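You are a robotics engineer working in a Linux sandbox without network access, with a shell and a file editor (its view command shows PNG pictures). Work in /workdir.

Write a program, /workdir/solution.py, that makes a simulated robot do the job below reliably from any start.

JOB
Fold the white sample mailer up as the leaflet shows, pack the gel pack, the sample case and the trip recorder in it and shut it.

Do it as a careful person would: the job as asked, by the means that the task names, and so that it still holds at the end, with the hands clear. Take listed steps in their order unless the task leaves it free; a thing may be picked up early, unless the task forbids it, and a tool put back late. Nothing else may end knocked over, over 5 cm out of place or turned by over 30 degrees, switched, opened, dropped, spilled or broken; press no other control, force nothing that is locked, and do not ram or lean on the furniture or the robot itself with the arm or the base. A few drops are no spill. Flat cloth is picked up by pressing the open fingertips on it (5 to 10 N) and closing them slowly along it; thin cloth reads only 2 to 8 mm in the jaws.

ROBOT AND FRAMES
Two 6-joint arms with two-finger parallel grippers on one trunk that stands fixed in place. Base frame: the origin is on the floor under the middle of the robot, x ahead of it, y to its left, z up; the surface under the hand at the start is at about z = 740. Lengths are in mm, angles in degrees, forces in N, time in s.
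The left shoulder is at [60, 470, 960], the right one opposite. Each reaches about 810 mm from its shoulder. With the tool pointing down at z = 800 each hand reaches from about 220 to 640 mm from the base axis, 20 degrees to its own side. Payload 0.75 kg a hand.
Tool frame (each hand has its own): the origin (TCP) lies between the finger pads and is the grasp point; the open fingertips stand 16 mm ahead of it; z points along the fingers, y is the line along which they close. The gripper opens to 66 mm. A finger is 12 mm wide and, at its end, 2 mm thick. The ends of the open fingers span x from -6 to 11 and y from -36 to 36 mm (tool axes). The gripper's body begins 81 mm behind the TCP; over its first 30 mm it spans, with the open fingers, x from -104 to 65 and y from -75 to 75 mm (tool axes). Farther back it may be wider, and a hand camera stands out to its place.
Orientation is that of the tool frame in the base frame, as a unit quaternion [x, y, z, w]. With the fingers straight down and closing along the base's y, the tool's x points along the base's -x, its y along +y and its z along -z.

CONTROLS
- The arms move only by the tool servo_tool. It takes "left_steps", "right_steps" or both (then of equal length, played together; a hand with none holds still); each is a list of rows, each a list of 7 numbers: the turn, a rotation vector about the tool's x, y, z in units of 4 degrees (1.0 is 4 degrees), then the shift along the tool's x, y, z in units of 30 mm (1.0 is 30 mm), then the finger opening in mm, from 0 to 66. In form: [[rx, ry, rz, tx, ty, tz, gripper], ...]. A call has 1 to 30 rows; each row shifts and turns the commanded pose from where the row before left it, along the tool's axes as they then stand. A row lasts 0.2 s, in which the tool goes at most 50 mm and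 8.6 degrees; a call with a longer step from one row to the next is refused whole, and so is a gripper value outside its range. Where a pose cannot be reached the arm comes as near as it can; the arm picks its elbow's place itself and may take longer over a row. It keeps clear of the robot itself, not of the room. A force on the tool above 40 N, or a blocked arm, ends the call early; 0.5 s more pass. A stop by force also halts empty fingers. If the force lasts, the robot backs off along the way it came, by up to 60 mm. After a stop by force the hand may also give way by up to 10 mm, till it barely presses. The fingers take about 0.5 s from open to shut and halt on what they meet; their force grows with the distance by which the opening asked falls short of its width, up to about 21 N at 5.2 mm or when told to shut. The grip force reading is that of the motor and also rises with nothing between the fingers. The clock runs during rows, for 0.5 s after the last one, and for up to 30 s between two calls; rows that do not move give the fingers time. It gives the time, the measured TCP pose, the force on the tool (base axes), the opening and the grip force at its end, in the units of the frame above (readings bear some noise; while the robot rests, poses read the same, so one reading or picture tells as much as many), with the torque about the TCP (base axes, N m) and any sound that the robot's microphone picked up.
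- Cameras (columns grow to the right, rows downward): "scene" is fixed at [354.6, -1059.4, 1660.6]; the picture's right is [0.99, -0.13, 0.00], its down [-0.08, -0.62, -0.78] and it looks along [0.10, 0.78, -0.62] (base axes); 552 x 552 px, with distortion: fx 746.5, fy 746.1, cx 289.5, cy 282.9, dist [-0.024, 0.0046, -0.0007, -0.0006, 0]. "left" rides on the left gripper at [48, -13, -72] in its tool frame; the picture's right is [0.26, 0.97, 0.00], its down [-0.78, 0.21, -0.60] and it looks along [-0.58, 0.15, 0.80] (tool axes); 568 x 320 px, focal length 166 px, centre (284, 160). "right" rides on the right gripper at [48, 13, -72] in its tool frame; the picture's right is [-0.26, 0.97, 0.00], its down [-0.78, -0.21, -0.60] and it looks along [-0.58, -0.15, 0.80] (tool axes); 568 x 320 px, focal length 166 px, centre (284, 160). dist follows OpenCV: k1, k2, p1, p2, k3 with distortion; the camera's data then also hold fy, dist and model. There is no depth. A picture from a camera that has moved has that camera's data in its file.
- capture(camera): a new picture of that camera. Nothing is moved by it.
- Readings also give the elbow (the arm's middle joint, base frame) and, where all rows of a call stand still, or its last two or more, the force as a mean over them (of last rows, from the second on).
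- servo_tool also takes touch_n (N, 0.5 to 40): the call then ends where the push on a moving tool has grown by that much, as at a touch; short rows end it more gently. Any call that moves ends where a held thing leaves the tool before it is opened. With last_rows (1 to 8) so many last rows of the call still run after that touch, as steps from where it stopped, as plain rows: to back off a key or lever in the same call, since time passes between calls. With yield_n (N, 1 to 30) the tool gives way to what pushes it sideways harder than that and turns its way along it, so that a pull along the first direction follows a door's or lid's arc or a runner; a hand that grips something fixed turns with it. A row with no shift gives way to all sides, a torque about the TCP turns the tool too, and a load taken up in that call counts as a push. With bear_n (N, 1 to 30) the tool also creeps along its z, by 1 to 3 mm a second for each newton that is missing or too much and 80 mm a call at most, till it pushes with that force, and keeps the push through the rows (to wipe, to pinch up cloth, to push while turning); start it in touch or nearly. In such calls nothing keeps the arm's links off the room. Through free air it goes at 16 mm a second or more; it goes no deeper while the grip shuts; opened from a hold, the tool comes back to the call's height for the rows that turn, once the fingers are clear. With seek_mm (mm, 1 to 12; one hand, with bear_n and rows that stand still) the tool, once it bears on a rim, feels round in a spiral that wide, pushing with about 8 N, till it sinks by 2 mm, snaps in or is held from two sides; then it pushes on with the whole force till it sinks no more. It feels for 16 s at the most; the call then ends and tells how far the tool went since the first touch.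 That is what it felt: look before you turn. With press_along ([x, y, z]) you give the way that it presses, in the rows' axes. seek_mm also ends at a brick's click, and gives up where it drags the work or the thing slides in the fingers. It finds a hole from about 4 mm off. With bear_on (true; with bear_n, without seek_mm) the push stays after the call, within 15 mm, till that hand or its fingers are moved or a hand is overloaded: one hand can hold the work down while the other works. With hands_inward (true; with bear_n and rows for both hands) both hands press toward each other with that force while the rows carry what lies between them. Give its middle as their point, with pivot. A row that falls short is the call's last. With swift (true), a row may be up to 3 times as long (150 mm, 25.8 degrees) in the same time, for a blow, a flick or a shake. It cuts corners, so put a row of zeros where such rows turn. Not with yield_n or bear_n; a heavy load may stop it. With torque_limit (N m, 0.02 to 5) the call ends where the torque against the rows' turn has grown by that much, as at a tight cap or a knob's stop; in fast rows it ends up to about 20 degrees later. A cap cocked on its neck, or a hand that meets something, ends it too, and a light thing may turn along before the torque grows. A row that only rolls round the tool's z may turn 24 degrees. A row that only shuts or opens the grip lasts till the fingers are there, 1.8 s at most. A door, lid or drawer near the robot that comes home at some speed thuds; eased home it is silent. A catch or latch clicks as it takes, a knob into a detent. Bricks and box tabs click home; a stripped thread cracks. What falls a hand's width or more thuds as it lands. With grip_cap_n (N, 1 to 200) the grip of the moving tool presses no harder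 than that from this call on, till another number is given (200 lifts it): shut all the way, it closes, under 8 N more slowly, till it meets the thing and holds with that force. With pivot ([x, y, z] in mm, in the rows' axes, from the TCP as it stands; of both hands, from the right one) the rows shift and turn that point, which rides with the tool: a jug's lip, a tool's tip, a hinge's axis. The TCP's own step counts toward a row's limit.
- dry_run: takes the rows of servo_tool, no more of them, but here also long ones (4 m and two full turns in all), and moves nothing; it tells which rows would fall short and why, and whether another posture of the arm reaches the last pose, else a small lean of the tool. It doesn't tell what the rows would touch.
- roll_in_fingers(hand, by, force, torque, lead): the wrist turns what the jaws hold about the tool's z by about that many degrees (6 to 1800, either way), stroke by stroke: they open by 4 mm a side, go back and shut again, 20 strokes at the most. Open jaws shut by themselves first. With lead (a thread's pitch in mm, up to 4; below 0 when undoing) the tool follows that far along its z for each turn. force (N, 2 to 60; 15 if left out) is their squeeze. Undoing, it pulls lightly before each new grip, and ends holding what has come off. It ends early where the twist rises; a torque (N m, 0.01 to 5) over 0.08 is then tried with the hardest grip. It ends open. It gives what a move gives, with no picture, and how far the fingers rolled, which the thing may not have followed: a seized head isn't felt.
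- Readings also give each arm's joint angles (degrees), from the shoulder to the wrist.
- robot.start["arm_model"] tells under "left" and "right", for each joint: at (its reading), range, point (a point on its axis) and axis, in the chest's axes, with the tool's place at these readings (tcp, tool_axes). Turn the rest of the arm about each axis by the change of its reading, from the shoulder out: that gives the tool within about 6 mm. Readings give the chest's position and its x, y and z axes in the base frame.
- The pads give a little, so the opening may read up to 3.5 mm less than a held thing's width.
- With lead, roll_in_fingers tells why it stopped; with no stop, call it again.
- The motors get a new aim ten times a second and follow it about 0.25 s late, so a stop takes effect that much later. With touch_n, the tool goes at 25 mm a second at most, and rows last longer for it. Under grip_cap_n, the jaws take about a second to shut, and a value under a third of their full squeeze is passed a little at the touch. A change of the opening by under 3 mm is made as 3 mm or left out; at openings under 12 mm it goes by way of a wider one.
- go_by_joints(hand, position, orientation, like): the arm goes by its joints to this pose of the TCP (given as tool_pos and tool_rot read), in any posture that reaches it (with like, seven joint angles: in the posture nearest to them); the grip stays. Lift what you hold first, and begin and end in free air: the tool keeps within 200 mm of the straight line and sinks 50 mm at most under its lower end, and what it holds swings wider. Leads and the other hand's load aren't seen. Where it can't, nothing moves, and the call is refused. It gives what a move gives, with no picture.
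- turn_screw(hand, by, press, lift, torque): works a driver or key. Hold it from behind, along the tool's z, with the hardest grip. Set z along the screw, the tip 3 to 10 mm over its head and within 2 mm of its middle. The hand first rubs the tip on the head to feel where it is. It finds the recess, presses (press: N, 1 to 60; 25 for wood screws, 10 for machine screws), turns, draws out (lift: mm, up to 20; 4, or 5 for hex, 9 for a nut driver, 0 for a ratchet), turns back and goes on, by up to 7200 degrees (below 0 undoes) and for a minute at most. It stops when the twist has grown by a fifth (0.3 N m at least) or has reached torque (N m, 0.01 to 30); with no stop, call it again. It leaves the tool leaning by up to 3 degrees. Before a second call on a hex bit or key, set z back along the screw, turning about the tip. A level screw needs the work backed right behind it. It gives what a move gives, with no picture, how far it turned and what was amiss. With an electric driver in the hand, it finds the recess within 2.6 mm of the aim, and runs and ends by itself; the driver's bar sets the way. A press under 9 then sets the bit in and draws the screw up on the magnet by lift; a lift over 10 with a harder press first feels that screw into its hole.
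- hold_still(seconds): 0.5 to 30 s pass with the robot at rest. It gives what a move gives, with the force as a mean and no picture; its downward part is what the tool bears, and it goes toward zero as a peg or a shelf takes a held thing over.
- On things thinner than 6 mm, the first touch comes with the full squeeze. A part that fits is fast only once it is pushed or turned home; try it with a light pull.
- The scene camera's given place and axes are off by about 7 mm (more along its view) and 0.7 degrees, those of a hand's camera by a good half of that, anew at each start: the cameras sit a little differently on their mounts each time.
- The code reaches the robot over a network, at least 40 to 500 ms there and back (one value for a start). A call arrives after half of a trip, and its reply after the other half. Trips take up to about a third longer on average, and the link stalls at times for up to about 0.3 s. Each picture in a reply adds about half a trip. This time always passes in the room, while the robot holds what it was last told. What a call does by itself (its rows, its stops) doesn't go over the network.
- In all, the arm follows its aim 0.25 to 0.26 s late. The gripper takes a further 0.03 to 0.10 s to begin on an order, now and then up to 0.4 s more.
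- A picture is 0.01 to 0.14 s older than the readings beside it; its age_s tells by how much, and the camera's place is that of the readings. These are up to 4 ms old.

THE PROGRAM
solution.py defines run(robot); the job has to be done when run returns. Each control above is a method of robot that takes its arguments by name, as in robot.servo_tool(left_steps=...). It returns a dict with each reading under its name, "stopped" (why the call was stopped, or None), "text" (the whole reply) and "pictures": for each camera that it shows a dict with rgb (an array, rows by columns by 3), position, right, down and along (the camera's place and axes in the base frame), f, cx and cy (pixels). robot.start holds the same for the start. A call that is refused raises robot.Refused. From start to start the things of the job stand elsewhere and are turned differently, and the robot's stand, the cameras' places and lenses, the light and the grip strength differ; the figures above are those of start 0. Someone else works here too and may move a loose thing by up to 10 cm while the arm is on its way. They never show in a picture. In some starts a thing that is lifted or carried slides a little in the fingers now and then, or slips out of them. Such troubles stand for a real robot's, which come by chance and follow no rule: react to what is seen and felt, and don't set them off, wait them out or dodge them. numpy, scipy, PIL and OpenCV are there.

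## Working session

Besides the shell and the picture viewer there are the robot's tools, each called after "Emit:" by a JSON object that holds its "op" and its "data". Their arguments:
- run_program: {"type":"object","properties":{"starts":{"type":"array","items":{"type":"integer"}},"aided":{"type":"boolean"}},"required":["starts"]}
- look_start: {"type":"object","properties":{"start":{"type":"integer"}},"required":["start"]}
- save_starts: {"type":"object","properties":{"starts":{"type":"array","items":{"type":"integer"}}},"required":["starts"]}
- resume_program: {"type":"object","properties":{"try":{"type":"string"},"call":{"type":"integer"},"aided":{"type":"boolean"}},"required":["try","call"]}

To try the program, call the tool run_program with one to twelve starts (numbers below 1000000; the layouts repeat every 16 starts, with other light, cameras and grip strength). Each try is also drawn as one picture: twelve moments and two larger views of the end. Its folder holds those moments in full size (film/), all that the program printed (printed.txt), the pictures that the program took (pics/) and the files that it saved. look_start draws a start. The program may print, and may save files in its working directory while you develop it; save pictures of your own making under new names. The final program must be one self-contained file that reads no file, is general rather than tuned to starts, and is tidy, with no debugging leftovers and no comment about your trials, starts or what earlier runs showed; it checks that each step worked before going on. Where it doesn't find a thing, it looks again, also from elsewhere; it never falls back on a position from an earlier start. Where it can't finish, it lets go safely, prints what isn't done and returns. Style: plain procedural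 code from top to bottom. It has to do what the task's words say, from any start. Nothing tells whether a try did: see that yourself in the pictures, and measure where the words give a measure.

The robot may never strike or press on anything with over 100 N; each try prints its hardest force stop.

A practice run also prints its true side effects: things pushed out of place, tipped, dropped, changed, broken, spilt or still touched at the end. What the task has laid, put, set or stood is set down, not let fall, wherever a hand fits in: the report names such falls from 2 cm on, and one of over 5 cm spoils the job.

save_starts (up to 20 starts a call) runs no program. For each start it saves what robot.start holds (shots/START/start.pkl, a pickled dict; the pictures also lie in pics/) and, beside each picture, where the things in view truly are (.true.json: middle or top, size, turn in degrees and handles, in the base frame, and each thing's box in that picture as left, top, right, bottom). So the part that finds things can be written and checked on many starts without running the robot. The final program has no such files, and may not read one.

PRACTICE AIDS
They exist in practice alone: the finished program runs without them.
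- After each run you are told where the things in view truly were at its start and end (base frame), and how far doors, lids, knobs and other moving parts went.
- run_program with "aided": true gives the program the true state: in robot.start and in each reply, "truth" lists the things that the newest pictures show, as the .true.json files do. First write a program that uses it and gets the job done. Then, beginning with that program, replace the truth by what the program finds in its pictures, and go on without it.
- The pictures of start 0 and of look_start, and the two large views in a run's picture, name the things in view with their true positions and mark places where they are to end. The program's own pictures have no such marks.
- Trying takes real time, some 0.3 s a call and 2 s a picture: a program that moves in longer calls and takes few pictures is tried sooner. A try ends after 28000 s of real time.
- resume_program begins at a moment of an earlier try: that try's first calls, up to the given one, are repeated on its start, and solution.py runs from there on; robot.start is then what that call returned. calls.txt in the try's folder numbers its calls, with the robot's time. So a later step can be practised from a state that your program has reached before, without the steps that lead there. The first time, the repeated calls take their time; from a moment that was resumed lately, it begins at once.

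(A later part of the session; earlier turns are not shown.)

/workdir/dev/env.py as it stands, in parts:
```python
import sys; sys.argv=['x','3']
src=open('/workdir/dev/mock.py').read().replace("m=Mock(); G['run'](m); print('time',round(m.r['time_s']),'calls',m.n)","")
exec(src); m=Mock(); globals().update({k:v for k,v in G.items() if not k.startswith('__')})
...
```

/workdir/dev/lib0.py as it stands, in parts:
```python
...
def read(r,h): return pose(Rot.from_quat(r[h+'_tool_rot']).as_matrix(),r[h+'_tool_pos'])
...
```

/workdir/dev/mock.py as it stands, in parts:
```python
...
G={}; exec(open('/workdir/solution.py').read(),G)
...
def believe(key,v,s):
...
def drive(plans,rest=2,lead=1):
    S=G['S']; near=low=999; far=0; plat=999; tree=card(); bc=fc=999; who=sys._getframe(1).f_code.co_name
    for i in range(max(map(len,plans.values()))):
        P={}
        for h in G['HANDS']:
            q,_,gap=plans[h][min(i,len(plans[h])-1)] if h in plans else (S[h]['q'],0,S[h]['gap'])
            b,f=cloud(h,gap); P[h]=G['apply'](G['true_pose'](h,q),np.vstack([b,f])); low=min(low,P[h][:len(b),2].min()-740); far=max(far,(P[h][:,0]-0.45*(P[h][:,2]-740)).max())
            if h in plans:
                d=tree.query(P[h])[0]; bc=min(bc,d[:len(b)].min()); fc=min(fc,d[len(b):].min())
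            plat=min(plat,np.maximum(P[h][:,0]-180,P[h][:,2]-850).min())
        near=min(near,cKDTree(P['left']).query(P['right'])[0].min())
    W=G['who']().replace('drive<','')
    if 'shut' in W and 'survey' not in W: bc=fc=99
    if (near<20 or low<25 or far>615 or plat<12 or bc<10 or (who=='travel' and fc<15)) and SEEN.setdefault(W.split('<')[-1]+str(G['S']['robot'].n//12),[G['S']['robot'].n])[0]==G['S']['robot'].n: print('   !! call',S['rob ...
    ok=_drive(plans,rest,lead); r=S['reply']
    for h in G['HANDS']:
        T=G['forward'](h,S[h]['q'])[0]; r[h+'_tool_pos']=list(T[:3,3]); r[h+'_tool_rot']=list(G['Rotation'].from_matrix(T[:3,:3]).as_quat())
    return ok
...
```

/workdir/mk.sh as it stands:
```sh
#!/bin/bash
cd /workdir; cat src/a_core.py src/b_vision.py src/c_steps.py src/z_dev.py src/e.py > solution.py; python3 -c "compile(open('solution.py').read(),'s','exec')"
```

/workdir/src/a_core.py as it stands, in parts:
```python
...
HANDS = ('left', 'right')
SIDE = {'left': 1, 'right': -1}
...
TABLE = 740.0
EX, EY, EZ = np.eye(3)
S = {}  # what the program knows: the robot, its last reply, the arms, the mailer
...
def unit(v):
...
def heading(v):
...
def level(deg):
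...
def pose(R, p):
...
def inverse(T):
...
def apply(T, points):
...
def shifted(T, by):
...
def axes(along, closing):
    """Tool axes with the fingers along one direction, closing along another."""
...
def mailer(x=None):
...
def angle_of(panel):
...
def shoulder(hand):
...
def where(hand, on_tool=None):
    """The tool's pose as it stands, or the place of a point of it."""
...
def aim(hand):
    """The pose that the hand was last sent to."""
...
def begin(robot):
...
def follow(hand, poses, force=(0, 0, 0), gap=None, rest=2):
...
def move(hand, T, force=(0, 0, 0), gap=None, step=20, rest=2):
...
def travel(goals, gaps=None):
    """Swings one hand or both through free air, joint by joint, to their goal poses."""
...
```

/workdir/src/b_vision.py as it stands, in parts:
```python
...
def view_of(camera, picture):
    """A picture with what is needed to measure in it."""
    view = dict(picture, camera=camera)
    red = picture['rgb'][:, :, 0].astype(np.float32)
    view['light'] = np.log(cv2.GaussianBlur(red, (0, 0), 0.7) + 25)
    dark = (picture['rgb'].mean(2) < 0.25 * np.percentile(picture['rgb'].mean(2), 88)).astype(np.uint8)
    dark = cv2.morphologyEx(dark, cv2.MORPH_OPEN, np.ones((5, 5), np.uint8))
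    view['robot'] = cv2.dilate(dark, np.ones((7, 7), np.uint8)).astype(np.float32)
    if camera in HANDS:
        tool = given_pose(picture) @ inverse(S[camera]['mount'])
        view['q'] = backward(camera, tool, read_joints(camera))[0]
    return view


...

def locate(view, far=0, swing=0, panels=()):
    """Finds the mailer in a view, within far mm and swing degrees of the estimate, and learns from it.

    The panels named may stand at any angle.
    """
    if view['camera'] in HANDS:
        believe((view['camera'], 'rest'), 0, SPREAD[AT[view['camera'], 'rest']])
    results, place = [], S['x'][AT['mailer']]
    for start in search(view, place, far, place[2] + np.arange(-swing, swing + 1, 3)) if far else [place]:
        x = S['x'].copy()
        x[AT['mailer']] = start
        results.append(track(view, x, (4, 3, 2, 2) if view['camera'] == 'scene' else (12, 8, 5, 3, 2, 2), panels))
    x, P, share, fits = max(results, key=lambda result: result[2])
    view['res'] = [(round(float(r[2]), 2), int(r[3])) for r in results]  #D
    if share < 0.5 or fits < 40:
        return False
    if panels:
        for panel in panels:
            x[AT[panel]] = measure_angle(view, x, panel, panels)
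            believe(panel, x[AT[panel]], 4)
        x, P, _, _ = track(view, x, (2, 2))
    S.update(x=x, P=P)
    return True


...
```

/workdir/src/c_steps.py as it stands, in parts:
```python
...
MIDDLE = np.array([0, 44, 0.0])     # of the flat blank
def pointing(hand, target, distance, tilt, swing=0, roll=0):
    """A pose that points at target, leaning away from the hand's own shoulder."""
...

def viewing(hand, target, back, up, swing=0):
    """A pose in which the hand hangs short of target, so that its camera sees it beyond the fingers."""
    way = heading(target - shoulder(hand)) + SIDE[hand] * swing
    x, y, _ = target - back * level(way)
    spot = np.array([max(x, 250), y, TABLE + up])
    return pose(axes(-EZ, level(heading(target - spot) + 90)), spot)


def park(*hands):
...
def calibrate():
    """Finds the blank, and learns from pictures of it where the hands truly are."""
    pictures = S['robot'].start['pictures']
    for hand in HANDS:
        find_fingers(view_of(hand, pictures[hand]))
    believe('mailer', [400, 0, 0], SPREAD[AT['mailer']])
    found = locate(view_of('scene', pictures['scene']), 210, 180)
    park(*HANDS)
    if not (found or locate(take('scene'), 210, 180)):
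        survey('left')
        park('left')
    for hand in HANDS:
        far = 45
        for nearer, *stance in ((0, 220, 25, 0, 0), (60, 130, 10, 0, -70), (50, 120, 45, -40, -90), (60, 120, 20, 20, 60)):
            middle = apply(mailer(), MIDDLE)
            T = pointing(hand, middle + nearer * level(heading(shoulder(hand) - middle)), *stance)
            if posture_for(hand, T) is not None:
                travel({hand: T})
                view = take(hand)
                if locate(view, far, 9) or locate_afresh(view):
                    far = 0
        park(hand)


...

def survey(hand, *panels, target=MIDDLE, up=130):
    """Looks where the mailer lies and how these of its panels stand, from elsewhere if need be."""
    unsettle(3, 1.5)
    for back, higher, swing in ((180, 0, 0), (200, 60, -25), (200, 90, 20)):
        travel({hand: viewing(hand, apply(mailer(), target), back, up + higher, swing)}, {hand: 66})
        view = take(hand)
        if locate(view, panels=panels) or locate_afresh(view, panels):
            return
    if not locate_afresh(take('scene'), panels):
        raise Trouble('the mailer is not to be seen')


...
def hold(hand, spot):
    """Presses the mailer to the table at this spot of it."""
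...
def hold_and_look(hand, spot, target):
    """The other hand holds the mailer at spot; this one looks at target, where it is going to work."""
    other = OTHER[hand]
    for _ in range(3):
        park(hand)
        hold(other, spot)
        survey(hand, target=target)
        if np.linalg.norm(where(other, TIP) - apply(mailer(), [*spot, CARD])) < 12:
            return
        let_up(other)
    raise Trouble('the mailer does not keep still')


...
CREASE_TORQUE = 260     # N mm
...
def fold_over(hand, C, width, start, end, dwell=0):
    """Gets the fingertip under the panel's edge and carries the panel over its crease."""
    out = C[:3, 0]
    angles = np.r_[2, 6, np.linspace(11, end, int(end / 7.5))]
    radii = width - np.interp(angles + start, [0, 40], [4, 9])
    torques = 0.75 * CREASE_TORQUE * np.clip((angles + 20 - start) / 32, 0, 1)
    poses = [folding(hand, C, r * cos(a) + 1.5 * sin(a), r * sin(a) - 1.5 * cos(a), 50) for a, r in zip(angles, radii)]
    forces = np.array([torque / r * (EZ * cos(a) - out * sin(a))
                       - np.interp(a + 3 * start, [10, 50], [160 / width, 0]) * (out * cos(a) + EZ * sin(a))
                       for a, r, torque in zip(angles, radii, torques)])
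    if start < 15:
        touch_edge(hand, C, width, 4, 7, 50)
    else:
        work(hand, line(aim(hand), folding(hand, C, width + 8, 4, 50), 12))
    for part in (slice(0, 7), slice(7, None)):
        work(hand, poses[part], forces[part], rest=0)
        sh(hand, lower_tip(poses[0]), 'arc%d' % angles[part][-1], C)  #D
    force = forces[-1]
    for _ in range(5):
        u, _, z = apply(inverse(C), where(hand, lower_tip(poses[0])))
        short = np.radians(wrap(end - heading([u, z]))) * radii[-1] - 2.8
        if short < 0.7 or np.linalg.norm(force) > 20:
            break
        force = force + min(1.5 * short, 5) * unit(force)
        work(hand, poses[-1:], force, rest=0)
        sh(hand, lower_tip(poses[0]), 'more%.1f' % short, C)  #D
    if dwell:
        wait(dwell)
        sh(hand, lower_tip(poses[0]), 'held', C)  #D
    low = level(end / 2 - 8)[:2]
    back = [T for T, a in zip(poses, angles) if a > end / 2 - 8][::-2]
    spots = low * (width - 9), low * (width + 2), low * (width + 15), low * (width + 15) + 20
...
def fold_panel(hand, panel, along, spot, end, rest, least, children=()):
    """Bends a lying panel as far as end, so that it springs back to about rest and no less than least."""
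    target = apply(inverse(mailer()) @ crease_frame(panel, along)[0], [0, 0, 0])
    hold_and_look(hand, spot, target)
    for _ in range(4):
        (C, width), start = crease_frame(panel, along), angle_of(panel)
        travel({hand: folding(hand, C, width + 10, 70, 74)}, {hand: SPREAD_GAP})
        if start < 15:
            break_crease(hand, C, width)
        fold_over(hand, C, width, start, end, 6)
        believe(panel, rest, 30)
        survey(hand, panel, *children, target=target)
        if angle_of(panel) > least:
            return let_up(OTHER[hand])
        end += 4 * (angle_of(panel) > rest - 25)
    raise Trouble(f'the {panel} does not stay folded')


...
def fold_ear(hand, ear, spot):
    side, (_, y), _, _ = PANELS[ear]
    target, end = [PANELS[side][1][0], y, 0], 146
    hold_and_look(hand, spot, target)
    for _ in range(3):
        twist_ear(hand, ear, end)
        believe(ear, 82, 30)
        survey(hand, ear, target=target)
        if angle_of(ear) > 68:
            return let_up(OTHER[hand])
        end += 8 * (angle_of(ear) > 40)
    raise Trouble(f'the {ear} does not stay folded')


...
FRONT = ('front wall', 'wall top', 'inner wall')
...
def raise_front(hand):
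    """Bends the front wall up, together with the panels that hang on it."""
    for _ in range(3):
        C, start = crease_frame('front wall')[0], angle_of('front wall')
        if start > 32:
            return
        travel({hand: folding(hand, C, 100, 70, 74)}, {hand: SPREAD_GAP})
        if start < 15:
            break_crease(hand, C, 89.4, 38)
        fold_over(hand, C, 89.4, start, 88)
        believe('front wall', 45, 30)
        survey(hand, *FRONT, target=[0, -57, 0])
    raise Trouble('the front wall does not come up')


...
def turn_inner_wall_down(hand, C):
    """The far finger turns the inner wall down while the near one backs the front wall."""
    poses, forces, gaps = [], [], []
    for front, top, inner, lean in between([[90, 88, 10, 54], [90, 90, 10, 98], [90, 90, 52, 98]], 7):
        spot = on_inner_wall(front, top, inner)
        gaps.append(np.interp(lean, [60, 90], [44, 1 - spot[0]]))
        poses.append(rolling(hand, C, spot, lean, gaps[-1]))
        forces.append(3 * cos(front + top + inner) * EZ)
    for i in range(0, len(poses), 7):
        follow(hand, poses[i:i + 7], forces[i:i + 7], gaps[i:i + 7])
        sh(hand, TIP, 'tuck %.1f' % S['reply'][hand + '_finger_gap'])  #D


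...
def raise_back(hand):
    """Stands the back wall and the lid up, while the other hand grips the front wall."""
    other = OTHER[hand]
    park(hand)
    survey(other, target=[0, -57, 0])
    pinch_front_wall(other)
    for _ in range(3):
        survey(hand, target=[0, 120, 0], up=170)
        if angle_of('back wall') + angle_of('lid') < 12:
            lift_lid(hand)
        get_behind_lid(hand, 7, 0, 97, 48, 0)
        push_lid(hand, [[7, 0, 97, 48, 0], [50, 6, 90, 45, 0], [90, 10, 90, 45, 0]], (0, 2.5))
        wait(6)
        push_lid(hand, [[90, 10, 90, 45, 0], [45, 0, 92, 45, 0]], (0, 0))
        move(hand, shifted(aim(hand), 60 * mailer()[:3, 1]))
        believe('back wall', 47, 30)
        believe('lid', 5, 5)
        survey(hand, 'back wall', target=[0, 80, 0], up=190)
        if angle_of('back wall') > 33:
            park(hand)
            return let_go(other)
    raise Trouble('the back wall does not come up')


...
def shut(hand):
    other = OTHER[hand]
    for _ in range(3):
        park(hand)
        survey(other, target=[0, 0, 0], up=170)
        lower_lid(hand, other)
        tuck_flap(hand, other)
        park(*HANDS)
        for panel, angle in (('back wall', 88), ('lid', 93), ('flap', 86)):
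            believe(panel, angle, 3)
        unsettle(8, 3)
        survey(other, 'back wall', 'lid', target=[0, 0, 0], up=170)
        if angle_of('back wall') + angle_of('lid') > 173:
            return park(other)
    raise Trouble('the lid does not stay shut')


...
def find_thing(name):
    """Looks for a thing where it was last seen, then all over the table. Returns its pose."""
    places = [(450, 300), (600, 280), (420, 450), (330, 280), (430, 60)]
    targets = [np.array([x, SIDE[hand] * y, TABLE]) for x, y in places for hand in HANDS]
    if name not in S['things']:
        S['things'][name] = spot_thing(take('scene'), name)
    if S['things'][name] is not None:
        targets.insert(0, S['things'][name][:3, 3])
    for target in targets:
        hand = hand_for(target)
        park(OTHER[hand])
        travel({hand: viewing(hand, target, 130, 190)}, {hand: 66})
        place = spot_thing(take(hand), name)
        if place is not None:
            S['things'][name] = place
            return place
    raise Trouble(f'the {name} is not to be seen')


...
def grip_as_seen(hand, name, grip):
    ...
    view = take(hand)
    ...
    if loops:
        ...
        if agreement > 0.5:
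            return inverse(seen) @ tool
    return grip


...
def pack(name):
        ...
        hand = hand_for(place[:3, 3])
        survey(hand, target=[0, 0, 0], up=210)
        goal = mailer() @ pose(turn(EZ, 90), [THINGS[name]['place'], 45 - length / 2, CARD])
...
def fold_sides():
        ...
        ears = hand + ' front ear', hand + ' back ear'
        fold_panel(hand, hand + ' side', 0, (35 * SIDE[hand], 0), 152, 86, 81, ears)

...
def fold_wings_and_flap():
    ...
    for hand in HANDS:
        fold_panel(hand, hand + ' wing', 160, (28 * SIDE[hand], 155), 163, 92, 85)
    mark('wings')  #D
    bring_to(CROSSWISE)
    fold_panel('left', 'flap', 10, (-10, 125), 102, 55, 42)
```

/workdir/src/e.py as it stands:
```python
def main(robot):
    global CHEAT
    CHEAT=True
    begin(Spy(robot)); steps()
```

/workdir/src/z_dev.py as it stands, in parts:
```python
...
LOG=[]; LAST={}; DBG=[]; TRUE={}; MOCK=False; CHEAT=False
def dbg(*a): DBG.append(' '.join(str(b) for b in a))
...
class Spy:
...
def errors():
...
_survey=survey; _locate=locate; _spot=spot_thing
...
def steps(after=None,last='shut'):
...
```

View /workdir/v/a.png

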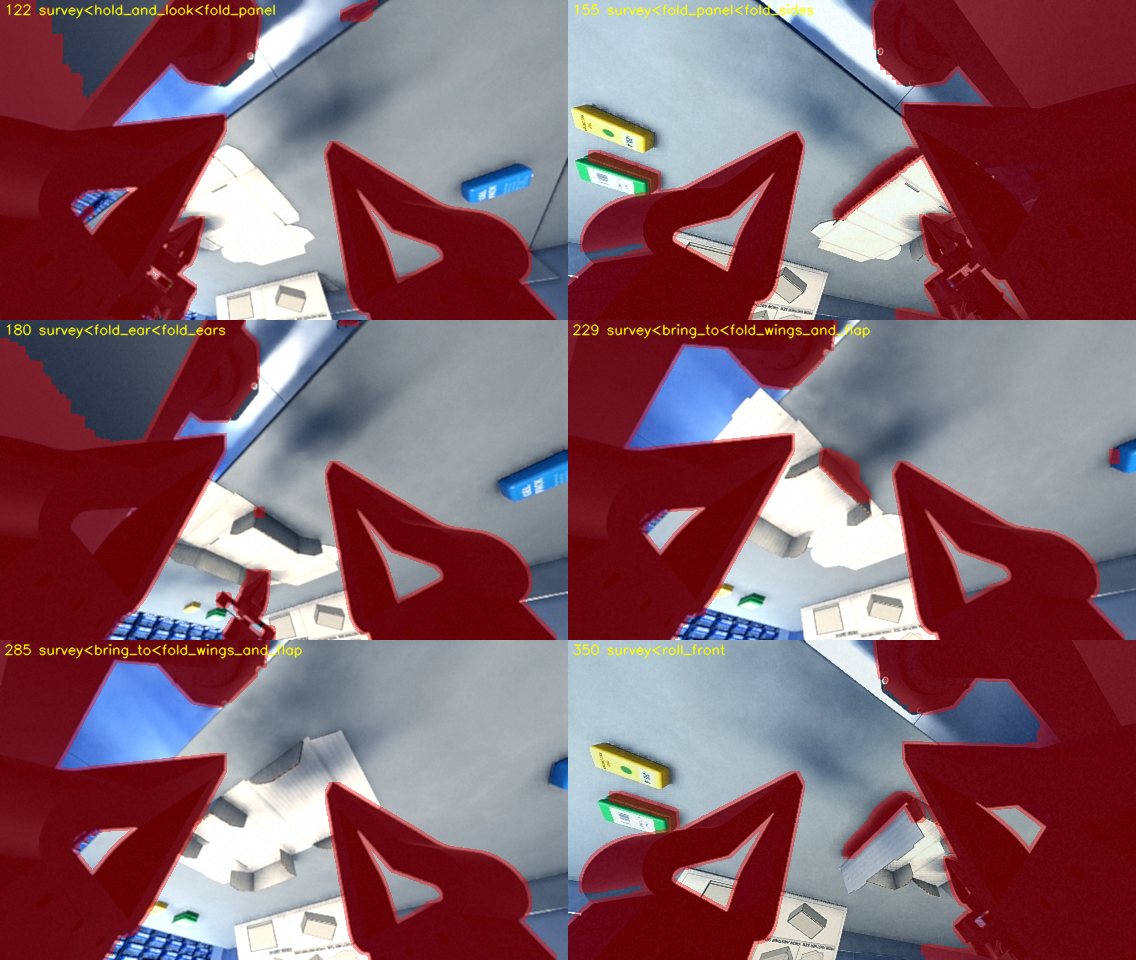

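```bash
cd /workdir; cp -r src dev/src_057; python3 - <<'E'
import re
def sub(path, pairs):
    s=open(path).read()
    for a,b in pairs:
        assert s.count(a)==1,(s.count(a),a)
        s=s.replace(a,b)
    open(path,'w').write(s)
sub('src/b_vision.py',[("""    view['robot'] = cv2.dilate(dark, np.ones((7, 7), np.uint8)).astype(np.float32)
""","""    parts = cv2.connectedComponents(np.pad(dark, 1, constant_values=1))[1]
    view['robot'] = cv2.dilate((parts == parts[0, 0])[1:-1, 1:-1].astype(np.float32), np.ones((7, 7), np.uint8))
""")])
sub('src/c_steps.py',[
('''def viewing(hand, target, back, up, swing=0):
    """A pose in which the hand hangs short of target, so that its camera sees it beyond the fingers."""
    way = heading(target - shoulder(hand)) + SIDE[hand] * swing
    x, y, _ = target - back * level(way)
    spot = np.array([max(x, 250), y, TABLE + up])
    return pose(axes(-EZ, level(heading(target - spot) + 90)), spot)
''','''def viewing(hand, target, distance, tilt=30, swing=0):
    """A pose that points at target: with about that tilt, and as the arm's reach allows."""
    least, most = np.interp(np.linalg.norm((target - shoulder(hand))[:2]), [300, 500, 700], [0, 0, 30]), 40
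    most = np.degrees(np.arcsin(np.clip((target[0] - 250) / distance, 0.1, 0.7)))
    return pointing(hand, target, distance, max(min(tilt, most), least), swing)
'''),
('''def survey(hand, *panels, target=MIDDLE, up=130):''','''def survey(hand, *panels, target=MIDDLE, distance=200, tilt=30):'''),
('''    for back, higher, swing in ((180, 0, 0), (200, 60, -25), (200, 90, 20)):
        travel({hand: viewing(hand, apply(mailer(), target), back, up + higher, swing)}, {hand: 66})
''','''    for stance in ((distance, tilt, 0), (distance + 40, 35, -25), (distance + 60, 20, 20)):
        travel({hand: viewing(hand, apply(mailer(), target), *stance)}, {hand: 66})
'''),
('''        survey(hand, target=target)
        if np.linalg.norm(where(other''','''        survey(hand, target=target, distance=135)
        if np.linalg.norm(where(other'''),
('''    torques = 0.75 * CREASE_TORQUE * np.clip((angles + 20 - start) / 32, 0, 1)
''','''    torques = CREASE_TORQUE * np.clip((angles + 20 - start) / 32, 0, 1) * np.interp(angles, [end - 40, end], [0.75, 0.5])
'''),
("force = force + min(1.5 * short, 5) * unit(force)","force = force + min(short, 4) * unit(force)"),
("survey(hand, panel, *children, target=target)","survey(hand, panel, *children, target=target, distance=135, tilt=30 if rest > 70 else 5)"),
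("survey(hand, ear, target=target)","survey(hand, ear, target=target, distance=135)"),
("""        believe('front wall', 45, 30)
        survey(hand, *FRONT, target=[0, -57, 0])""","""        believe('front wall', 45, 30)
        survey(hand, *FRONT, target=[0, -70, 0], distance=150, tilt=5)"""),
("[44, 1 - spot[0]]","[44, np.interp(inner, [28, 45], [7, 2.5]) - spot[0]]"),
("""    survey(hand, *FRONT, target=[0, -57, 0])
    if angle_of('front wall') < 72""","""    survey(hand, *FRONT, target=[0, -57, 0], distance=150)
    if angle_of('front wall') < 72"""),
("survey(other, target=[0, -57, 0])","survey(other, target=[0, -57, 0], distance=150)"),
("survey(hand, target=[0, 120, 0], up=170)","survey(hand, target=[0, 120, 0], distance=200)"),
("survey(hand, 'back wall', target=[0, 80, 0], up=190)","survey(hand, 'back wall', target=[0, 80, 0], distance=230, tilt=10)"),
("survey(other, target=[0, 0, 0], up=170)","survey(other, target=[0, -20, 0], distance=180)"),
("survey(other, 'back wall', 'lid', target=[0, 0, 0], up=170)","survey(other, 'back wall', 'lid', target=[0, -20, 0], distance=180)"),
("viewing(hand, target, 130, 190)","viewing(hand, target, 200, 15)"),
("survey(hand, target=[0, 0, 0], up=210)","survey(hand, target=[0, 0, 0], distance=230, tilt=15)"),
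("            return inverse(seen) @ tool\n","            return inverse(shifted(seen, (place - seen)[2, 3] * EZ)) @ tool\n"),
("""    for hand in HANDS:
        for ear, y in ((' front ear', 130), (' back ear', -80)):
            fold_ear(hand, hand + ear, (72 * SIDE[hand], y))""","""    for ear, x, y in ((' front ear', 65, 140), (' back ear', 72, -80)):
        for hand in HANDS:
            fold_ear(hand, hand + ear, (x * SIDE[hand], y))"""),
("152, 86, 81, ears","150, 86, 81, ears"),
("163, 92, 85","158, 92, 85"),
("102, 55, 42","94, 55, 42"),
])
sub('src/c_steps.py',[("    least, most = np.interp(np.linalg.norm((target - shoulder(hand))[:2]), [300, 500, 700], [0, 0, 30]), 40\n","    least = np.interp(np.linalg.norm((target - shoulder(hand))[:2]), [480, 700], [0, 30])\n")])
s=open('src/z_dev.py').read()
a=s.index('def survey('); b=s.index('def locate(')
s=s[:a]+'''def survey(hand,*panels,**kw):
    n=len(LOG)
    try: _survey(hand,*panels,**kw)
    finally:
        for l in LOG[n:]: l['panels']=panels
        dbg(S['robot'].n,'survey',hand[0],*panels,errors())
'''+s[b:]
open('src/z_dev.py','w').write(s)
open('src/e.py','w').write('def main(robot):\n    begin(Spy(robot)); steps()\n')
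E
./mk.sh; python3 dev/mock.py 8
```

```text
   !! call 41 travel<pick<set_aside hands 537 low 149 leaflet 633 platform 85 body-card 204 fingers-card 182
   !! call 43 pick<set_aside<clear_table hands 563 low 89 leaflet 660 platform 85 body-card 162 fingers-card 157
   !! call 60 press_down<draw_nearer<set_aside hands 435 low 51 leaflet 623 platform 85 body-card 49 fingers-card 50
   !! call 178 twist_ear<fold_ear<fold_ears hands 19 low 62 leaflet 529 platform 47 body-card 45 fingers-card 1
   !! call 193 twist_ear<fold_ear<fold_ears hands 19 low 62 leaflet 532 platform 44 body-card 45 fingers-card 1
   !! call 260 press_down<hold<hold_and_look hands 169 low 36 leaflet 456 platform 85 body-card 6 fingers-card 1
   !! call 264 touch_edge<break_crease<fold_panel hands 29 low 36 leaflet 508 platform 150 body-card 6 fingers-card 1
   !! call 265 touch_edge<break_crease<fold_panel hands 26 low 36 leaflet 506 platform 150 body-card 6 fingers-card 1
   !! call 266 break_crease<fold_panel<fold_wings_and_flap hands 21 low 36 leaflet 505 platform 150 body-card 6 fingers-card 0
   !! call 277 travel<park<hold_and_look hands 4 low 118 leaflet 421 platform 85 body-card 76 fingers-card 49
   !! call 344 push_lid<raise_back hands 19 low 29 leaflet 506 platform 176 body-card 51 fingers-card 0
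   !! call 348 travel<survey<survey hands 99 low 103 leaflet 480 platform 144 body-card 87 fingers-card 7
   !! call 358 travel<pick<pack hands 222 low 134 leaflet 583 platform 85 body-card 80 fingers-card 14
cal:19 clear:81 laid:99 sides:137 ears:199 wings:247 flap:276 front:293 down:307 rolled:327 open:352 gel:372 case:392 packed:412 shut:440
time 1006 calls 365
```

```bash
cd /workdir; cat > dev/sub.py <<'E'
def sub(path, pairs):
    path=path if '/' in path else '/workdir/src/'+path
    s=open(path).read()
    for a,b in pairs:
        assert s.count(a)==1,(s.count(a),a)
        s=s.replace(a,b)
    open(path,'w').write(s)
E
python3 - <<'E'
exec(open('dev/sub.py').read())
sub('c_steps.py',[("""        park(hand)
        hold(other, spot)""","""        park(*HANDS)
        hold(other, spot)"""),
("        move(hand, shifted(aim(hand), 60 * mailer()[:3, 1]))\n","        follow(hand, [shifted(aim(hand), y * mailer()[:3, 1] + z * EZ) for y, z in ((15, 0), (35, 5), (55, 25), (65, 55), (65, 90))])\n"),
("distance=230, tilt=15)","distance=250, tilt=15)")])
E
./mk.sh; python3 dev/mock.py 1
```

```text
   !! call 162 twist_ear<fold_ear<fold_ears hands 19 low 62 leaflet 530 platform 45 body-card 45 fingers-card 1
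   !! call 177 twist_ear<fold_ear<fold_ears hands 19 low 62 leaflet 530 platform 46 body-card 45 fingers-card 1
   !! call 244 press_down<hold<hold_and_look hands 169 low 36 leaflet 456 platform 85 body-card 6 fingers-card 1
   !! call 248 touch_edge<break_crease<fold_panel hands 29 low 36 leaflet 508 platform 150 body-card 6 fingers-card 1
   !! call 250 break_crease<fold_panel<fold_wings_and_flap hands 21 low 36 leaflet 505 platform 150 body-card 6 fingers-card 0
   !! call 253 touch_edge<fold_over<fold_panel hands 69 low 27 leaflet 519 platform 150 body-card 6 fingers-card 1
   !! call 254 fold_over<fold_panel<fold_wings_and_flap hands 63 low 28 leaflet 517 platform 150 body-card 6 fingers-card 1
   !! call 261 travel<park<hold_and_look hands 5 low 118 leaflet 421 platform 85 body-card 76 fingers-card 49
   !! call 328 push_lid<raise_back hands 19 low 29 leaflet 506 platform 176 body-card 51 fingers-card 0
cal:19 clear:73 laid:83 sides:121 ears:183 wings:231 flap:260 front:277 down:291 rolled:311 open:336 gel:356 case:376 packed:396 shut:424
time 964 calls 351
```

```bash
cd /workdir; python3 - <<'E'
exec(open('dev/sub.py').read())
sub('/workdir/dev/mock.py',[("SEEN.setdefault(W.split('<')[-1]+str(G['S']['robot'].n//12),[G['S']['robot'].n])[0]==G['S']['robot'].n","(near<16 or SEEN.setdefault(W.split('<')[-1]+str(G['S']['robot'].n//12),[G['S']['robot'].n])[0]==G['S']['robot'].n)")])
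sub('c_steps.py',[("""        survey(hand, panel, *children, target=target, distance=135, tilt=30 if rest > 70 else 5)
""","""        if rest > 70:
            survey(hand, panel, *children, target=target, distance=135)
        else:
            survey(hand, panel, target=target + 45 * unit(target), distance=150, tilt=5)
""")])
E
./mk.sh; python3 dev/mock.py 1
```

```text
   !! call 162 twist_ear<fold_ear<fold_ears hands 19 low 62 leaflet 530 platform 45 body-card 45 fingers-card 1
   !! call 177 twist_ear<fold_ear<fold_ears hands 19 low 62 leaflet 530 platform 46 body-card 45 fingers-card 1
   !! call 244 press_down<hold<hold_and_look hands 169 low 36 leaflet 456 platform 85 body-card 6 fingers-card 1
   !! call 248 touch_edge<break_crease<fold_panel hands 29 low 36 leaflet 508 platform 150 body-card 6 fingers-card 1
   !! call 250 break_crease<fold_panel<fold_wings_and_flap hands 21 low 36 leaflet 505 platform 150 body-card 6 fingers-card 0
   !! call 253 touch_edge<fold_over<fold_panel hands 69 low 27 leaflet 519 platform 150 body-card 6 fingers-card 1
   !! call 254 fold_over<fold_panel<fold_wings_and_flap hands 63 low 28 leaflet 517 platform 150 body-card 6 fingers-card 1
   !! call 328 push_lid<raise_back hands 19 low 29 leaflet 506 platform 176 body-card 51 fingers-card 0
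cal:19 clear:73 laid:83 sides:121 ears:183 wings:231 flap:260 front:277 down:291 rolled:311 open:336 gel:356 case:376 packed:396 shut:424
time 964 calls 351
```

Emit:
{"op": "run_program", "data": {"starts": [0,1,2,5], "aided": true}}

```text
start 0: the program ran to its end; ended at 536 s after 193 calls; force stops 0; side effects: mailer lid is still touched; picture: runs/058_start0/film.png
truly, at the start (base frame, mm): white sample mailer middle [473.0, -107.0, 741.0], turned 6.0 degrees; gel pack middle [532.0, 362.0, 751.0], turned 54.0 degrees; white sample mailer inside top [473.0, -106.0, 743.0], turned 6.0 degrees; sample case middle [680.0, -339.0, 752.0], turned 163.0 degrees; trip recorder middle [451.0, -367.0, 749.0], turned -35.0 degrees; white sample mailer inner wall middle [487.0, -234.0, 741.0], turned to 0.0 degrees (shut 90.0, open 0.0); white sample mailer wall top middle [484.0, -210.0, 741.0], turned to -0.0 degrees (shut 90.0, open 0.0); white sample mailer left lid wing middle [355.0, 35.0, 741.0], turned to 0.0 degrees (shut 90.0, open 0.0); white sample mailer front wall middle [482.0, -185.0, 741.0], turned to -0.0 degrees (shut 90.0, open 0.0); white sample mailer lid flap middle [450.0, 111.0, 741.0], turned to 0.0 degrees (shut 90.0, open 0.0); white sample mailer left front ear middle [370.0, -199.0, 741.0], turned to -0.0 degrees (shut 90.0, open 0.0); white sample mailer lid middle [457.0, 43.0, 741.0], turned to -0.0 degrees (shut 90.0, open 0.0); white sample mailer left back ear middle [353.0, -42.0, 741.0], turned to 0.0 degrees (shut 90.0, open 0.0); white sample mailer back wall middle [465.0, -30.0, 741.0], turned to -0.0 degrees (shut 90.0, open 0.0); white sample mailer right front ear middle [594.0, -175.0, 741.0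], turned to -0.0 degrees (shut 90.0, open 0.0); white sample mailer left side middle [361.0, -119.0, 741.0], turned to 0.0 degrees (shut 90.0, open 0.0)
truly, at the end (base frame, mm): white sample mailer middle [420.0, -18.0, 742.0], turned -94.0 degrees; gel pack middle [581.0, 441.0, 751.0], turned 179.0 degrees; white sample mailer inside top [421.0, -18.0, 743.0], turned -94.0 degrees; sample case middle [577.0, -447.0, 752.0], turned 179.0 degrees; trip recorder middle [483.0, -446.0, 749.0], turned -1.0 degrees; white sample mailer right lid wing middle [566.0, -130.0, 742.0], turned to 0.6 degrees (shut 90.0, open 0.0); white sample mailer right back ear middle [490.0, -122.0, 762.0], turned to -16.2 degrees (shut 90.0, open 0.0); white sample mailer lid middle [570.0, -28.0, 741.0], turned to 0.1 degrees (shut 90.0, open 0.0); white sample mailer left front ear middle [346.0, 84.0, 762.0], turned to -2.3 degrees (shut 90.0, open 0.0); white sample mailer back wall middle [498.0, -23.0, 741.0], turned to -0.1 degrees (shut 90.0, open 0.0); white sample mailer wall top middle [317.0, -12.0, 742.0], turned to 1.3 degrees (shut 90.0, open 0.0); white sample mailer front wall middle [341.0, -13.0, 742.0], turned to 0.5 degrees (shut 90.0, open 0.0); white sample mailer inner wall middle [292.0, -10.0, 743.0], turned to 1.1 degrees (shut 90.0, open 0.0); white sample mailer lid flap middle [639.0, -32.0, 742.0], turned to 0.7 degrees (shut 90.0, open 0.0); white sample mailer left side middle [426.0, 78.0, 763.0], turned to 77.2 degrees (shut 90.0, open 0.0); white sample mailer right side middle [414.0, -111.0, 763.0], turned to 86.9 degrees (shut 90.0, open 0.0)
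truly, parts that move: white sample mailer inner wall turns from 90 (shut) to 0 (open) degrees: 0 at the start, 0 to 1.1 on the way, 1.1 at the end; white sample mailer wall top turns from 90 (shut) to 0 (open) degrees: -0 at the start, -0.1 to 1.3 on the way, 1.3 at the end; white sample mailer left lid wing turns from 90 (shut) to 0 (open) degrees: 0 at the start, 0 to 0.6 on the way, 0.5 at the end; white sample mailer front wall turns from 90 (shut) to 0 (open) degrees: -0 at the start, -0 to 2.5 on the way, 0.5 at the end; white sample mailer lid flap turns from 90 (shut) to 0 (open) degrees: 0 at the start, 0 to 0.7 on the way, 0.7 at the end; white sample mailer left front ear turns from 90 (shut) to 0 (open) degrees: -0 at the start, -32.4 to 0.4 on the way, -2.3 at the end; white sample mailer lid turns from 90 (shut) to 0 (open) degrees: -0 at the start, -0.1 to 6.2 on the way, 0.1 at the end; white sample mailer left back ear turns from 90 (shut) to 0 (open) degrees: 0 at the start, -32.3 to 0.2 on the way, -14.8 at the end
EXC Trouble('the left hand does not reach [284. 148. 857.]') [('steps', 1788), ('fold_ears', 1689), ('fold_ear', 1154), ('survey', 1771), ('survey', 877), ('travel', 396)]
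cal:19 clear:82 laid:140 sides:180

start 1: the program ran to its end; ended at 298 s after 125 calls; force stops 0; side effects: none; picture: runs/058_start1/film.png
truly, at the start (base frame, mm): white sample mailer middle [312.0, -12.0, 741.0], turned -83.0 degrees; gel pack middle [385.0, 304.0, 751.0], turned 100.0 degrees; white sample mailer inside top [313.0, -11.0, 743.0], turned -83.0 degrees; sample case middle [434.0, -217.0, 752.0], turned 81.0 degrees; trip recorder middle [324.0, -229.0, 749.0], turned -121.0 degrees; white sample mailer right side middle [326.0, -124.0, 741.0], turned to 0.0 degrees (shut 90.0, open 0.0); white sample mailer right front ear middle [246.0, -134.0, 741.0], turned to -0.0 degrees (shut 90.0, open 0.0); white sample mailer right back ear middle [403.0, -114.0, 741.0], turned to 0.0 degrees (shut 90.0, open 0.0); white sample mailer front wall middle [234.0, -21.0, 741.0], turned to -0.0 degrees (shut 90.0, open 0.0); white sample mailer left side middle [298.0, 101.0, 741.0], turned to 0.0 degrees (shut 90.0, open 0.0); white sample mailer back wall middle [389.0, -2.0, 741.0], turned to -0.0 degrees (shut 90.0, open 0.0); white sample mailer right lid wing middle [477.0, -94.0, 741.0], turned to 0.0 degrees (shut 90.0, open 0.0); white sample mailer left front ear middle [218.0, 91.0, 741.0], turned to -0.0 degrees (shut 90.0, open 0.0); white sample mailer wall top middle [209.0, -24.0, 741.0], turned to -0.0 degrees (shut 90.0, open 0.0); white sample mailer inner wall middle [185.0, -27.0, 741.0], turned to -0.0 degrees (shut 90.0, open 0.0); white sample mailer left back ear middle [375.0, 110.0, 741.0], turned to 0.0 degrees (shut 90.0, open 0.0)
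truly, at the end (base frame, mm): white sample mailer middle [312.0, -12.0, 741.0], turned -83.0 degrees; gel pack middle [478.0, 449.0, 751.0], turned -180.0 degrees; white sample mailer inside top [313.0, -11.0, 743.0], turned -83.0 degrees; sample case middle [434.0, -217.0, 752.0], turned 81.0 degrees; trip recorder middle [382.0, -441.0, 749.0], turned 1.0 degrees; white sample mailer right back ear middle [403.0, -114.0, 741.0], turned to 0.0 degrees (shut 90.0, open 0.0); white sample mailer right side middle [326.0, -124.0, 741.0], turned to 0.0 degrees (shut 90.0, open 0.0); white sample mailer right lid wing middle [477.0, -94.0, 741.0], turned to 0.0 degrees (shut 90.0, open 0.0); white sample mailer back wall middle [389.0, -2.0, 741.0], turned to -0.0 degrees (shut 90.0, open 0.0); white sample mailer lid middle [462.0, 7.0, 741.0], turned to -0.0 degrees (shut 90.0, open 0.0); white sample mailer right front ear middle [246.0, -134.0, 741.0], turned to -0.0 degrees (shut 90.0, open 0.0); white sample mailer lid flap middle [530.0, 15.0, 741.0], turned to 0.0 degrees (shut 90.0, open 0.0); white sample mailer front wall middle [234.0, -21.0, 741.0], turned to -0.0 degrees (shut 90.0, open 0.0); white sample mailer left back ear middle [375.0, 110.0, 741.0], turned to 0.0 degrees (shut 90.0, open 0.0); white sample mailer wall top middle [209.0, -24.0, 741.0], turned to -0.0 degrees (shut 90.0, open 0.0); white sample mailer left side middle [298.0, 101.0, 741.0], turned to 0.0 degrees (shut 90.0, open 0.0)
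truly, parts that move: white sample mailer right side turns from 90 (shut) to 0 (open) degrees: 0 at the start, 0 to 0 on the way, 0 at the end; white sample mailer right front ear turns from 90 (shut) to 0 (open) degrees: -0 at the start, -0 to -0 on the way, -0 at the end; white sample mailer right back ear turns from 90 (shut) to 0 (open) degrees: 0 at the start, 0 to 0 on the way, 0 at the end; white sample mailer front wall turns from 90 (shut) to 0 (open) degrees: -0 at the start, -0 to -0 on the way, -0 at the end; white sample mailer left side turns from 90 (shut) to 0 (open) degrees: 0 at the start, 0 to 0 on the way, 0 at the end; white sample mailer back wall turns from 90 (shut) to 0 (open) degrees: -0 at the start, -0 to -0 on the way, -0 at the end; white sample mailer right lid wing turns from 90 (shut) to 0 (open) degrees: 0 at the start, 0 to 0 on the way, 0 at the end; white sample mailer left front ear turns from 90 (shut) to 0 (open) degrees: -0 at the start, -0 to -0 on the way, -0 at the end
EXC Trouble('the trip recorder is not to be seen') [('steps', 1788), ('clear_table', 1625), ('set_aside', 1597), ('find_thing', 1502)]
cal:19

start 2: the program ran to its end; ended at 522 s after 200 calls; force stops 0; side effects: mailer is still touched; picture: runs/058_start2/film.png
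truly, at the start (base frame, mm): white sample mailer middle [400.0, -4.0, 741.0], turned 147.0 degrees; gel pack middle [484.0, 297.0, 751.0], turned -129.0 degrees; white sample mailer inside top [399.0, -5.0, 743.0], turned 147.0 degrees; sample case middle [455.0, -279.0, 752.0], turned 175.0 degrees; trip recorder middle [326.0, -295.0, 749.0], turned 158.0 degrees; white sample mailer right front ear middle [349.0, 125.0, 741.0], turned to -0.0 degrees (shut 90.0, open 0.0); white sample mailer right side middle [305.0, 58.0, 741.0], turned to 0.0 degrees (shut 90.0, open 0.0); white sample mailer front wall middle [442.0, 62.0, 741.0], turned to -0.0 degrees (shut 90.0, open 0.0); white sample mailer wall top middle [456.0, 83.0, 741.0], turned to -0.0 degrees (shut 90.0, open 0.0); white sample mailer inner wall middle [469.0, 103.0, 741.0], turned to 0.0 degrees (shut 90.0, open 0.0); white sample mailer left lid wing middle [402.0, -188.0, 741.0], turned to 0.0 degrees (shut 90.0, open 0.0); white sample mailer right back ear middle [263.0, -7.0, 741.0], turned to 0.0 degrees (shut 90.0, open 0.0); white sample mailer lid middle [317.0, -130.0, 741.0], turned to -0.0 degrees (shut 90.0, open 0.0); white sample mailer lid flap middle [280.0, -188.0, 741.0], turned to 0.0 degrees (shut 90.0, open 0.0); white sample mailer left back ear middle [452.0, -130.0, 741.0], turned to 0.0 degrees (shut 90.0, open 0.0); white sample mailer back wall middle [357.0, -69.0, 741.0], turned to -0.0 degrees (shut 90.0, open 0.0)
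truly, at the end (base frame, mm): white sample mailer middle [393.0, 9.0, 741.0], turned -94.0 degrees; gel pack middle [487.0, 441.0, 751.0], turned 2.0 degrees; white sample mailer inside top [395.0, 9.0, 743.0], turned -94.0 degrees; sample case middle [490.0, -442.0, 752.0], turned -180.0 degrees; trip recorder middle [391.0, -442.0, 749.0], turned -179.0 degrees; white sample mailer right side middle [385.0, -104.0, 742.0], turned to 0.4 degrees (shut 90.0, open 0.0); white sample mailer back wall middle [471.0, 4.0, 742.0], turned to 0.1 degrees (shut 90.0, open 0.0); white sample mailer front wall middle [315.0, 15.0, 742.0], turned to 0.1 degrees (shut 90.0, open 0.0); white sample mailer right back ear middle [462.0, -109.0, 742.0], turned to 0.2 degrees (shut 90.0, open 0.0); white sample mailer left front ear middle [322.0, 116.0, 763.0], turned to -21.1 degrees (shut 90.0, open 0.0); white sample mailer right front ear middle [305.0, -98.0, 742.0], turned to 0.3 degrees (shut 90.0, open 0.0); white sample mailer wall top middle [290.0, 16.0, 742.0], turned to -0.0 degrees (shut 90.0, open 0.0); white sample mailer left side middle [399.0, 101.0, 763.0], turned to 89.3 degrees (shut 90.0, open 0.0); white sample mailer inner wall middle [266.0, 18.0, 742.0], turned to -0.0 degrees (shut 90.0, open 0.0); white sample mailer lid middle [544.0, -1.0, 742.0], turned to -0.1 degrees (shut 90.0, open 0.0); white sample mailer left back ear middle [476.0, 104.0, 763.0], turned to -21.1 degrees (shut 90.0, open 0.0)
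truly, parts that move: white sample mailer right front ear turns from 90 (shut) to 0 (open) degrees: -0 at the start, -0 to 0.4 on the way, 0.3 at the end; white sample mailer right side turns from 90 (shut) to 0 (open) degrees: 0 at the start, 0 to 0.4 on the way, 0.4 at the end; white sample mailer front wall turns from 90 (shut) to 0 (open) degrees: -0 at the start, -0 to 0.2 on the way, 0.1 at the end; white sample mailer wall top turns from 90 (shut) to 0 (open) degrees: -0 at the start, -0 to -0 on the way, -0 at the end; white sample mailer inner wall turns from 90 (shut) to 0 (open) degrees: 0 at the start, 0 to 0 on the way, -0 at the end; white sample mailer left lid wing turns from 90 (shut) to 0 (open) degrees: 0 at the start, 0 to 0.6 on the way, 0.5 at the end; white sample mailer right back ear turns from 90 (shut) to 0 (open) degrees: 0 at the start, 0 to 0.2 on the way, 0.2 at the end; white sample mailer lid turns from 90 (shut) to 0 (open) degrees: -0 at the start, -0.1 to 0.1 on the way, -0.1 at the end
EXC Trouble('the left side does not stay folded') [('steps', 1788), ('fold_sides', 1683), ('fold_panel', 1106)]
cal:19 clear:99 laid:157

start 5: the program ran to its end; ended at 1336 s after 510 calls; force stops 0; side effects: none; picture: runs/058_start5/film.png
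truly, at the start (base frame, mm): white sample mailer middle [461.0, -30.0, 741.0], turned -9.0 degrees; gel pack middle [395.0, 380.0, 751.0], turned -162.0 degrees; white sample mailer inside top [461.0, -28.0, 743.0], turned -9.0 degrees; sample case middle [540.0, -251.0, 752.0], turned 103.0 degrees; trip recorder middle [274.0, -225.0, 749.0], turned -16.0 degrees; white sample mailer left lid wing middle [383.0, 138.0, 741.0], turned to 0.0 degrees (shut 90.0, open 0.0); white sample mailer left back ear middle [361.0, 64.0, 741.0], turned to 0.0 degrees (shut 90.0, open 0.0); white sample mailer lid middle [484.0, 120.0, 741.0], turned to -0.0 degrees (shut 90.0, open 0.0); white sample mailer lid flap middle [495.0, 187.0, 741.0], turned to 0.0 degrees (shut 90.0, open 0.0); white sample mailer back wall middle [473.0, 47.0, 741.0], turned to -0.0 degrees (shut 90.0, open 0.0); white sample mailer left side middle [349.0, -12.0, 741.0], turned to 0.0 degrees (shut 90.0, open 0.0); white sample mailer right lid wing middle [586.0, 106.0, 741.0], turned to 0.0 degrees (shut 90.0, open 0.0); white sample mailer left front ear middle [337.0, -92.0, 741.0], turned to -0.0 degrees (shut 90.0, open 0.0); white sample mailer right back ear middle [584.0, 29.0, 741.0], turned to 0.0 degrees (shut 90.0, open 0.0); white sample mailer inner wall middle [441.0, -156.0, 741.0], turned to 0.0 degrees (shut 90.0, open 0.0); white sample mailer wall top middle [445.0, -132.0, 741.0], turned to -0.0 degrees (shut 90.0, open 0.0)
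truly, at the end (base frame, mm): white sample mailer middle [424.0, -43.0, 741.0], turned 2.0 degrees; gel pack middle [371.0, -34.0, 754.0], turned 3.0 degrees; white sample mailer inside top [424.0, -42.0, 743.0], turned 2.0 degrees; sample case middle [470.0, -36.0, 755.0], turned 3.0 degrees; trip recorder middle [382.0, -445.0, 749.0], turned 0.0 degrees; white sample mailer wall top middle [425.0, -97.0, 784.0], turned to 92.8 degrees (shut 90.0, open 0.0); white sample mailer front wall middle [425.0, -100.0, 763.0], turned to 89.3 degrees (shut 90.0, open 0.0); white sample mailer inner wall middle [425.0, -93.0, 763.0], turned to 86.3 degrees (shut 90.0, open 0.0); white sample mailer left front ear middle [361.0, -99.0, 763.0], turned to 89.5 degrees (shut 90.0, open 0.0); white sample mailer left side middle [332.0, -46.0, 763.0], turned to 89.4 degrees (shut 90.0, open 0.0); white sample mailer left back ear middle [355.0, 9.0, 763.0], turned to 86.1 degrees (shut 90.0, open 0.0); white sample mailer left lid wing middle [336.0, 68.0, 821.0], turned to 101.6 degrees (shut 90.0, open 0.0); white sample mailer right side middle [515.0, -40.0, 763.0], turned to 89.4 degrees (shut 90.0, open 0.0); white sample mailer lid middle [420.0, 80.0, 808.0], turned to 4.6 degrees (shut 90.0, open 0.0); white sample mailer back wall middle [421.0, 29.0, 756.0], turned to 42.6 degrees (shut 90.0, open 0.0); white sample mailer lid flap middle [419.0, 113.0, 863.0], turned to 47.3 degrees (shut 90.0, open 0.0)
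truly, parts that move: white sample mailer left lid wing turns from 90 (shut) to 0 (open) degrees: 0 at the start, -0.1 to 172 on the way, 101.6 at the end; white sample mailer left back ear turns from 90 (shut) to 0 (open) degrees: 0 at the start, -37.6 to 146.3 on the way, 86.1 at the end; white sample mailer lid turns from 90 (shut) to 0 (open) degrees: -0 at the start, -0.2 to 14.4 on the way, 4.6 at the end; white sample mailer lid flap turns from 90 (shut) to 0 (open) degrees: 0 at the start, 0 to 94.2 on the way, 47.3 at the end; white sample mailer back wall turns from 90 (shut) to 0 (open) degrees: -0 at the start, -1.2 to 44.3 on the way, 42.6 at the end; white sample mailer left side turns from 90 (shut) to 0 (open) degrees: 0 at the start, 0 to 148.8 on the way, 89.4 at the end; white sample mailer right lid wing turns from 90 (shut) to 0 (open) degrees: 0 at the start, 0 to 169.2 on the way, 99.7 at the end; white sample mailer left front ear turns from 90 (shut) to 0 (open) degrees: -0 at the start, -37.7 to 146.4 on the way, 89.5 at the end
383 HEARD 'click, click' squeeze_inner_wall<roll_front
EXC Trouble('the trip recorder is not to be seen') [('steps', 1788), ('<lambda>', 1784), ('pack', 1643), ('find_thing', 1502)]
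cal:19 clear:93 laid:127 sides:167 ears:228 wings:303 flap:332 front:361 down:375 rolled:395 open:420 gel:456 case:477
```

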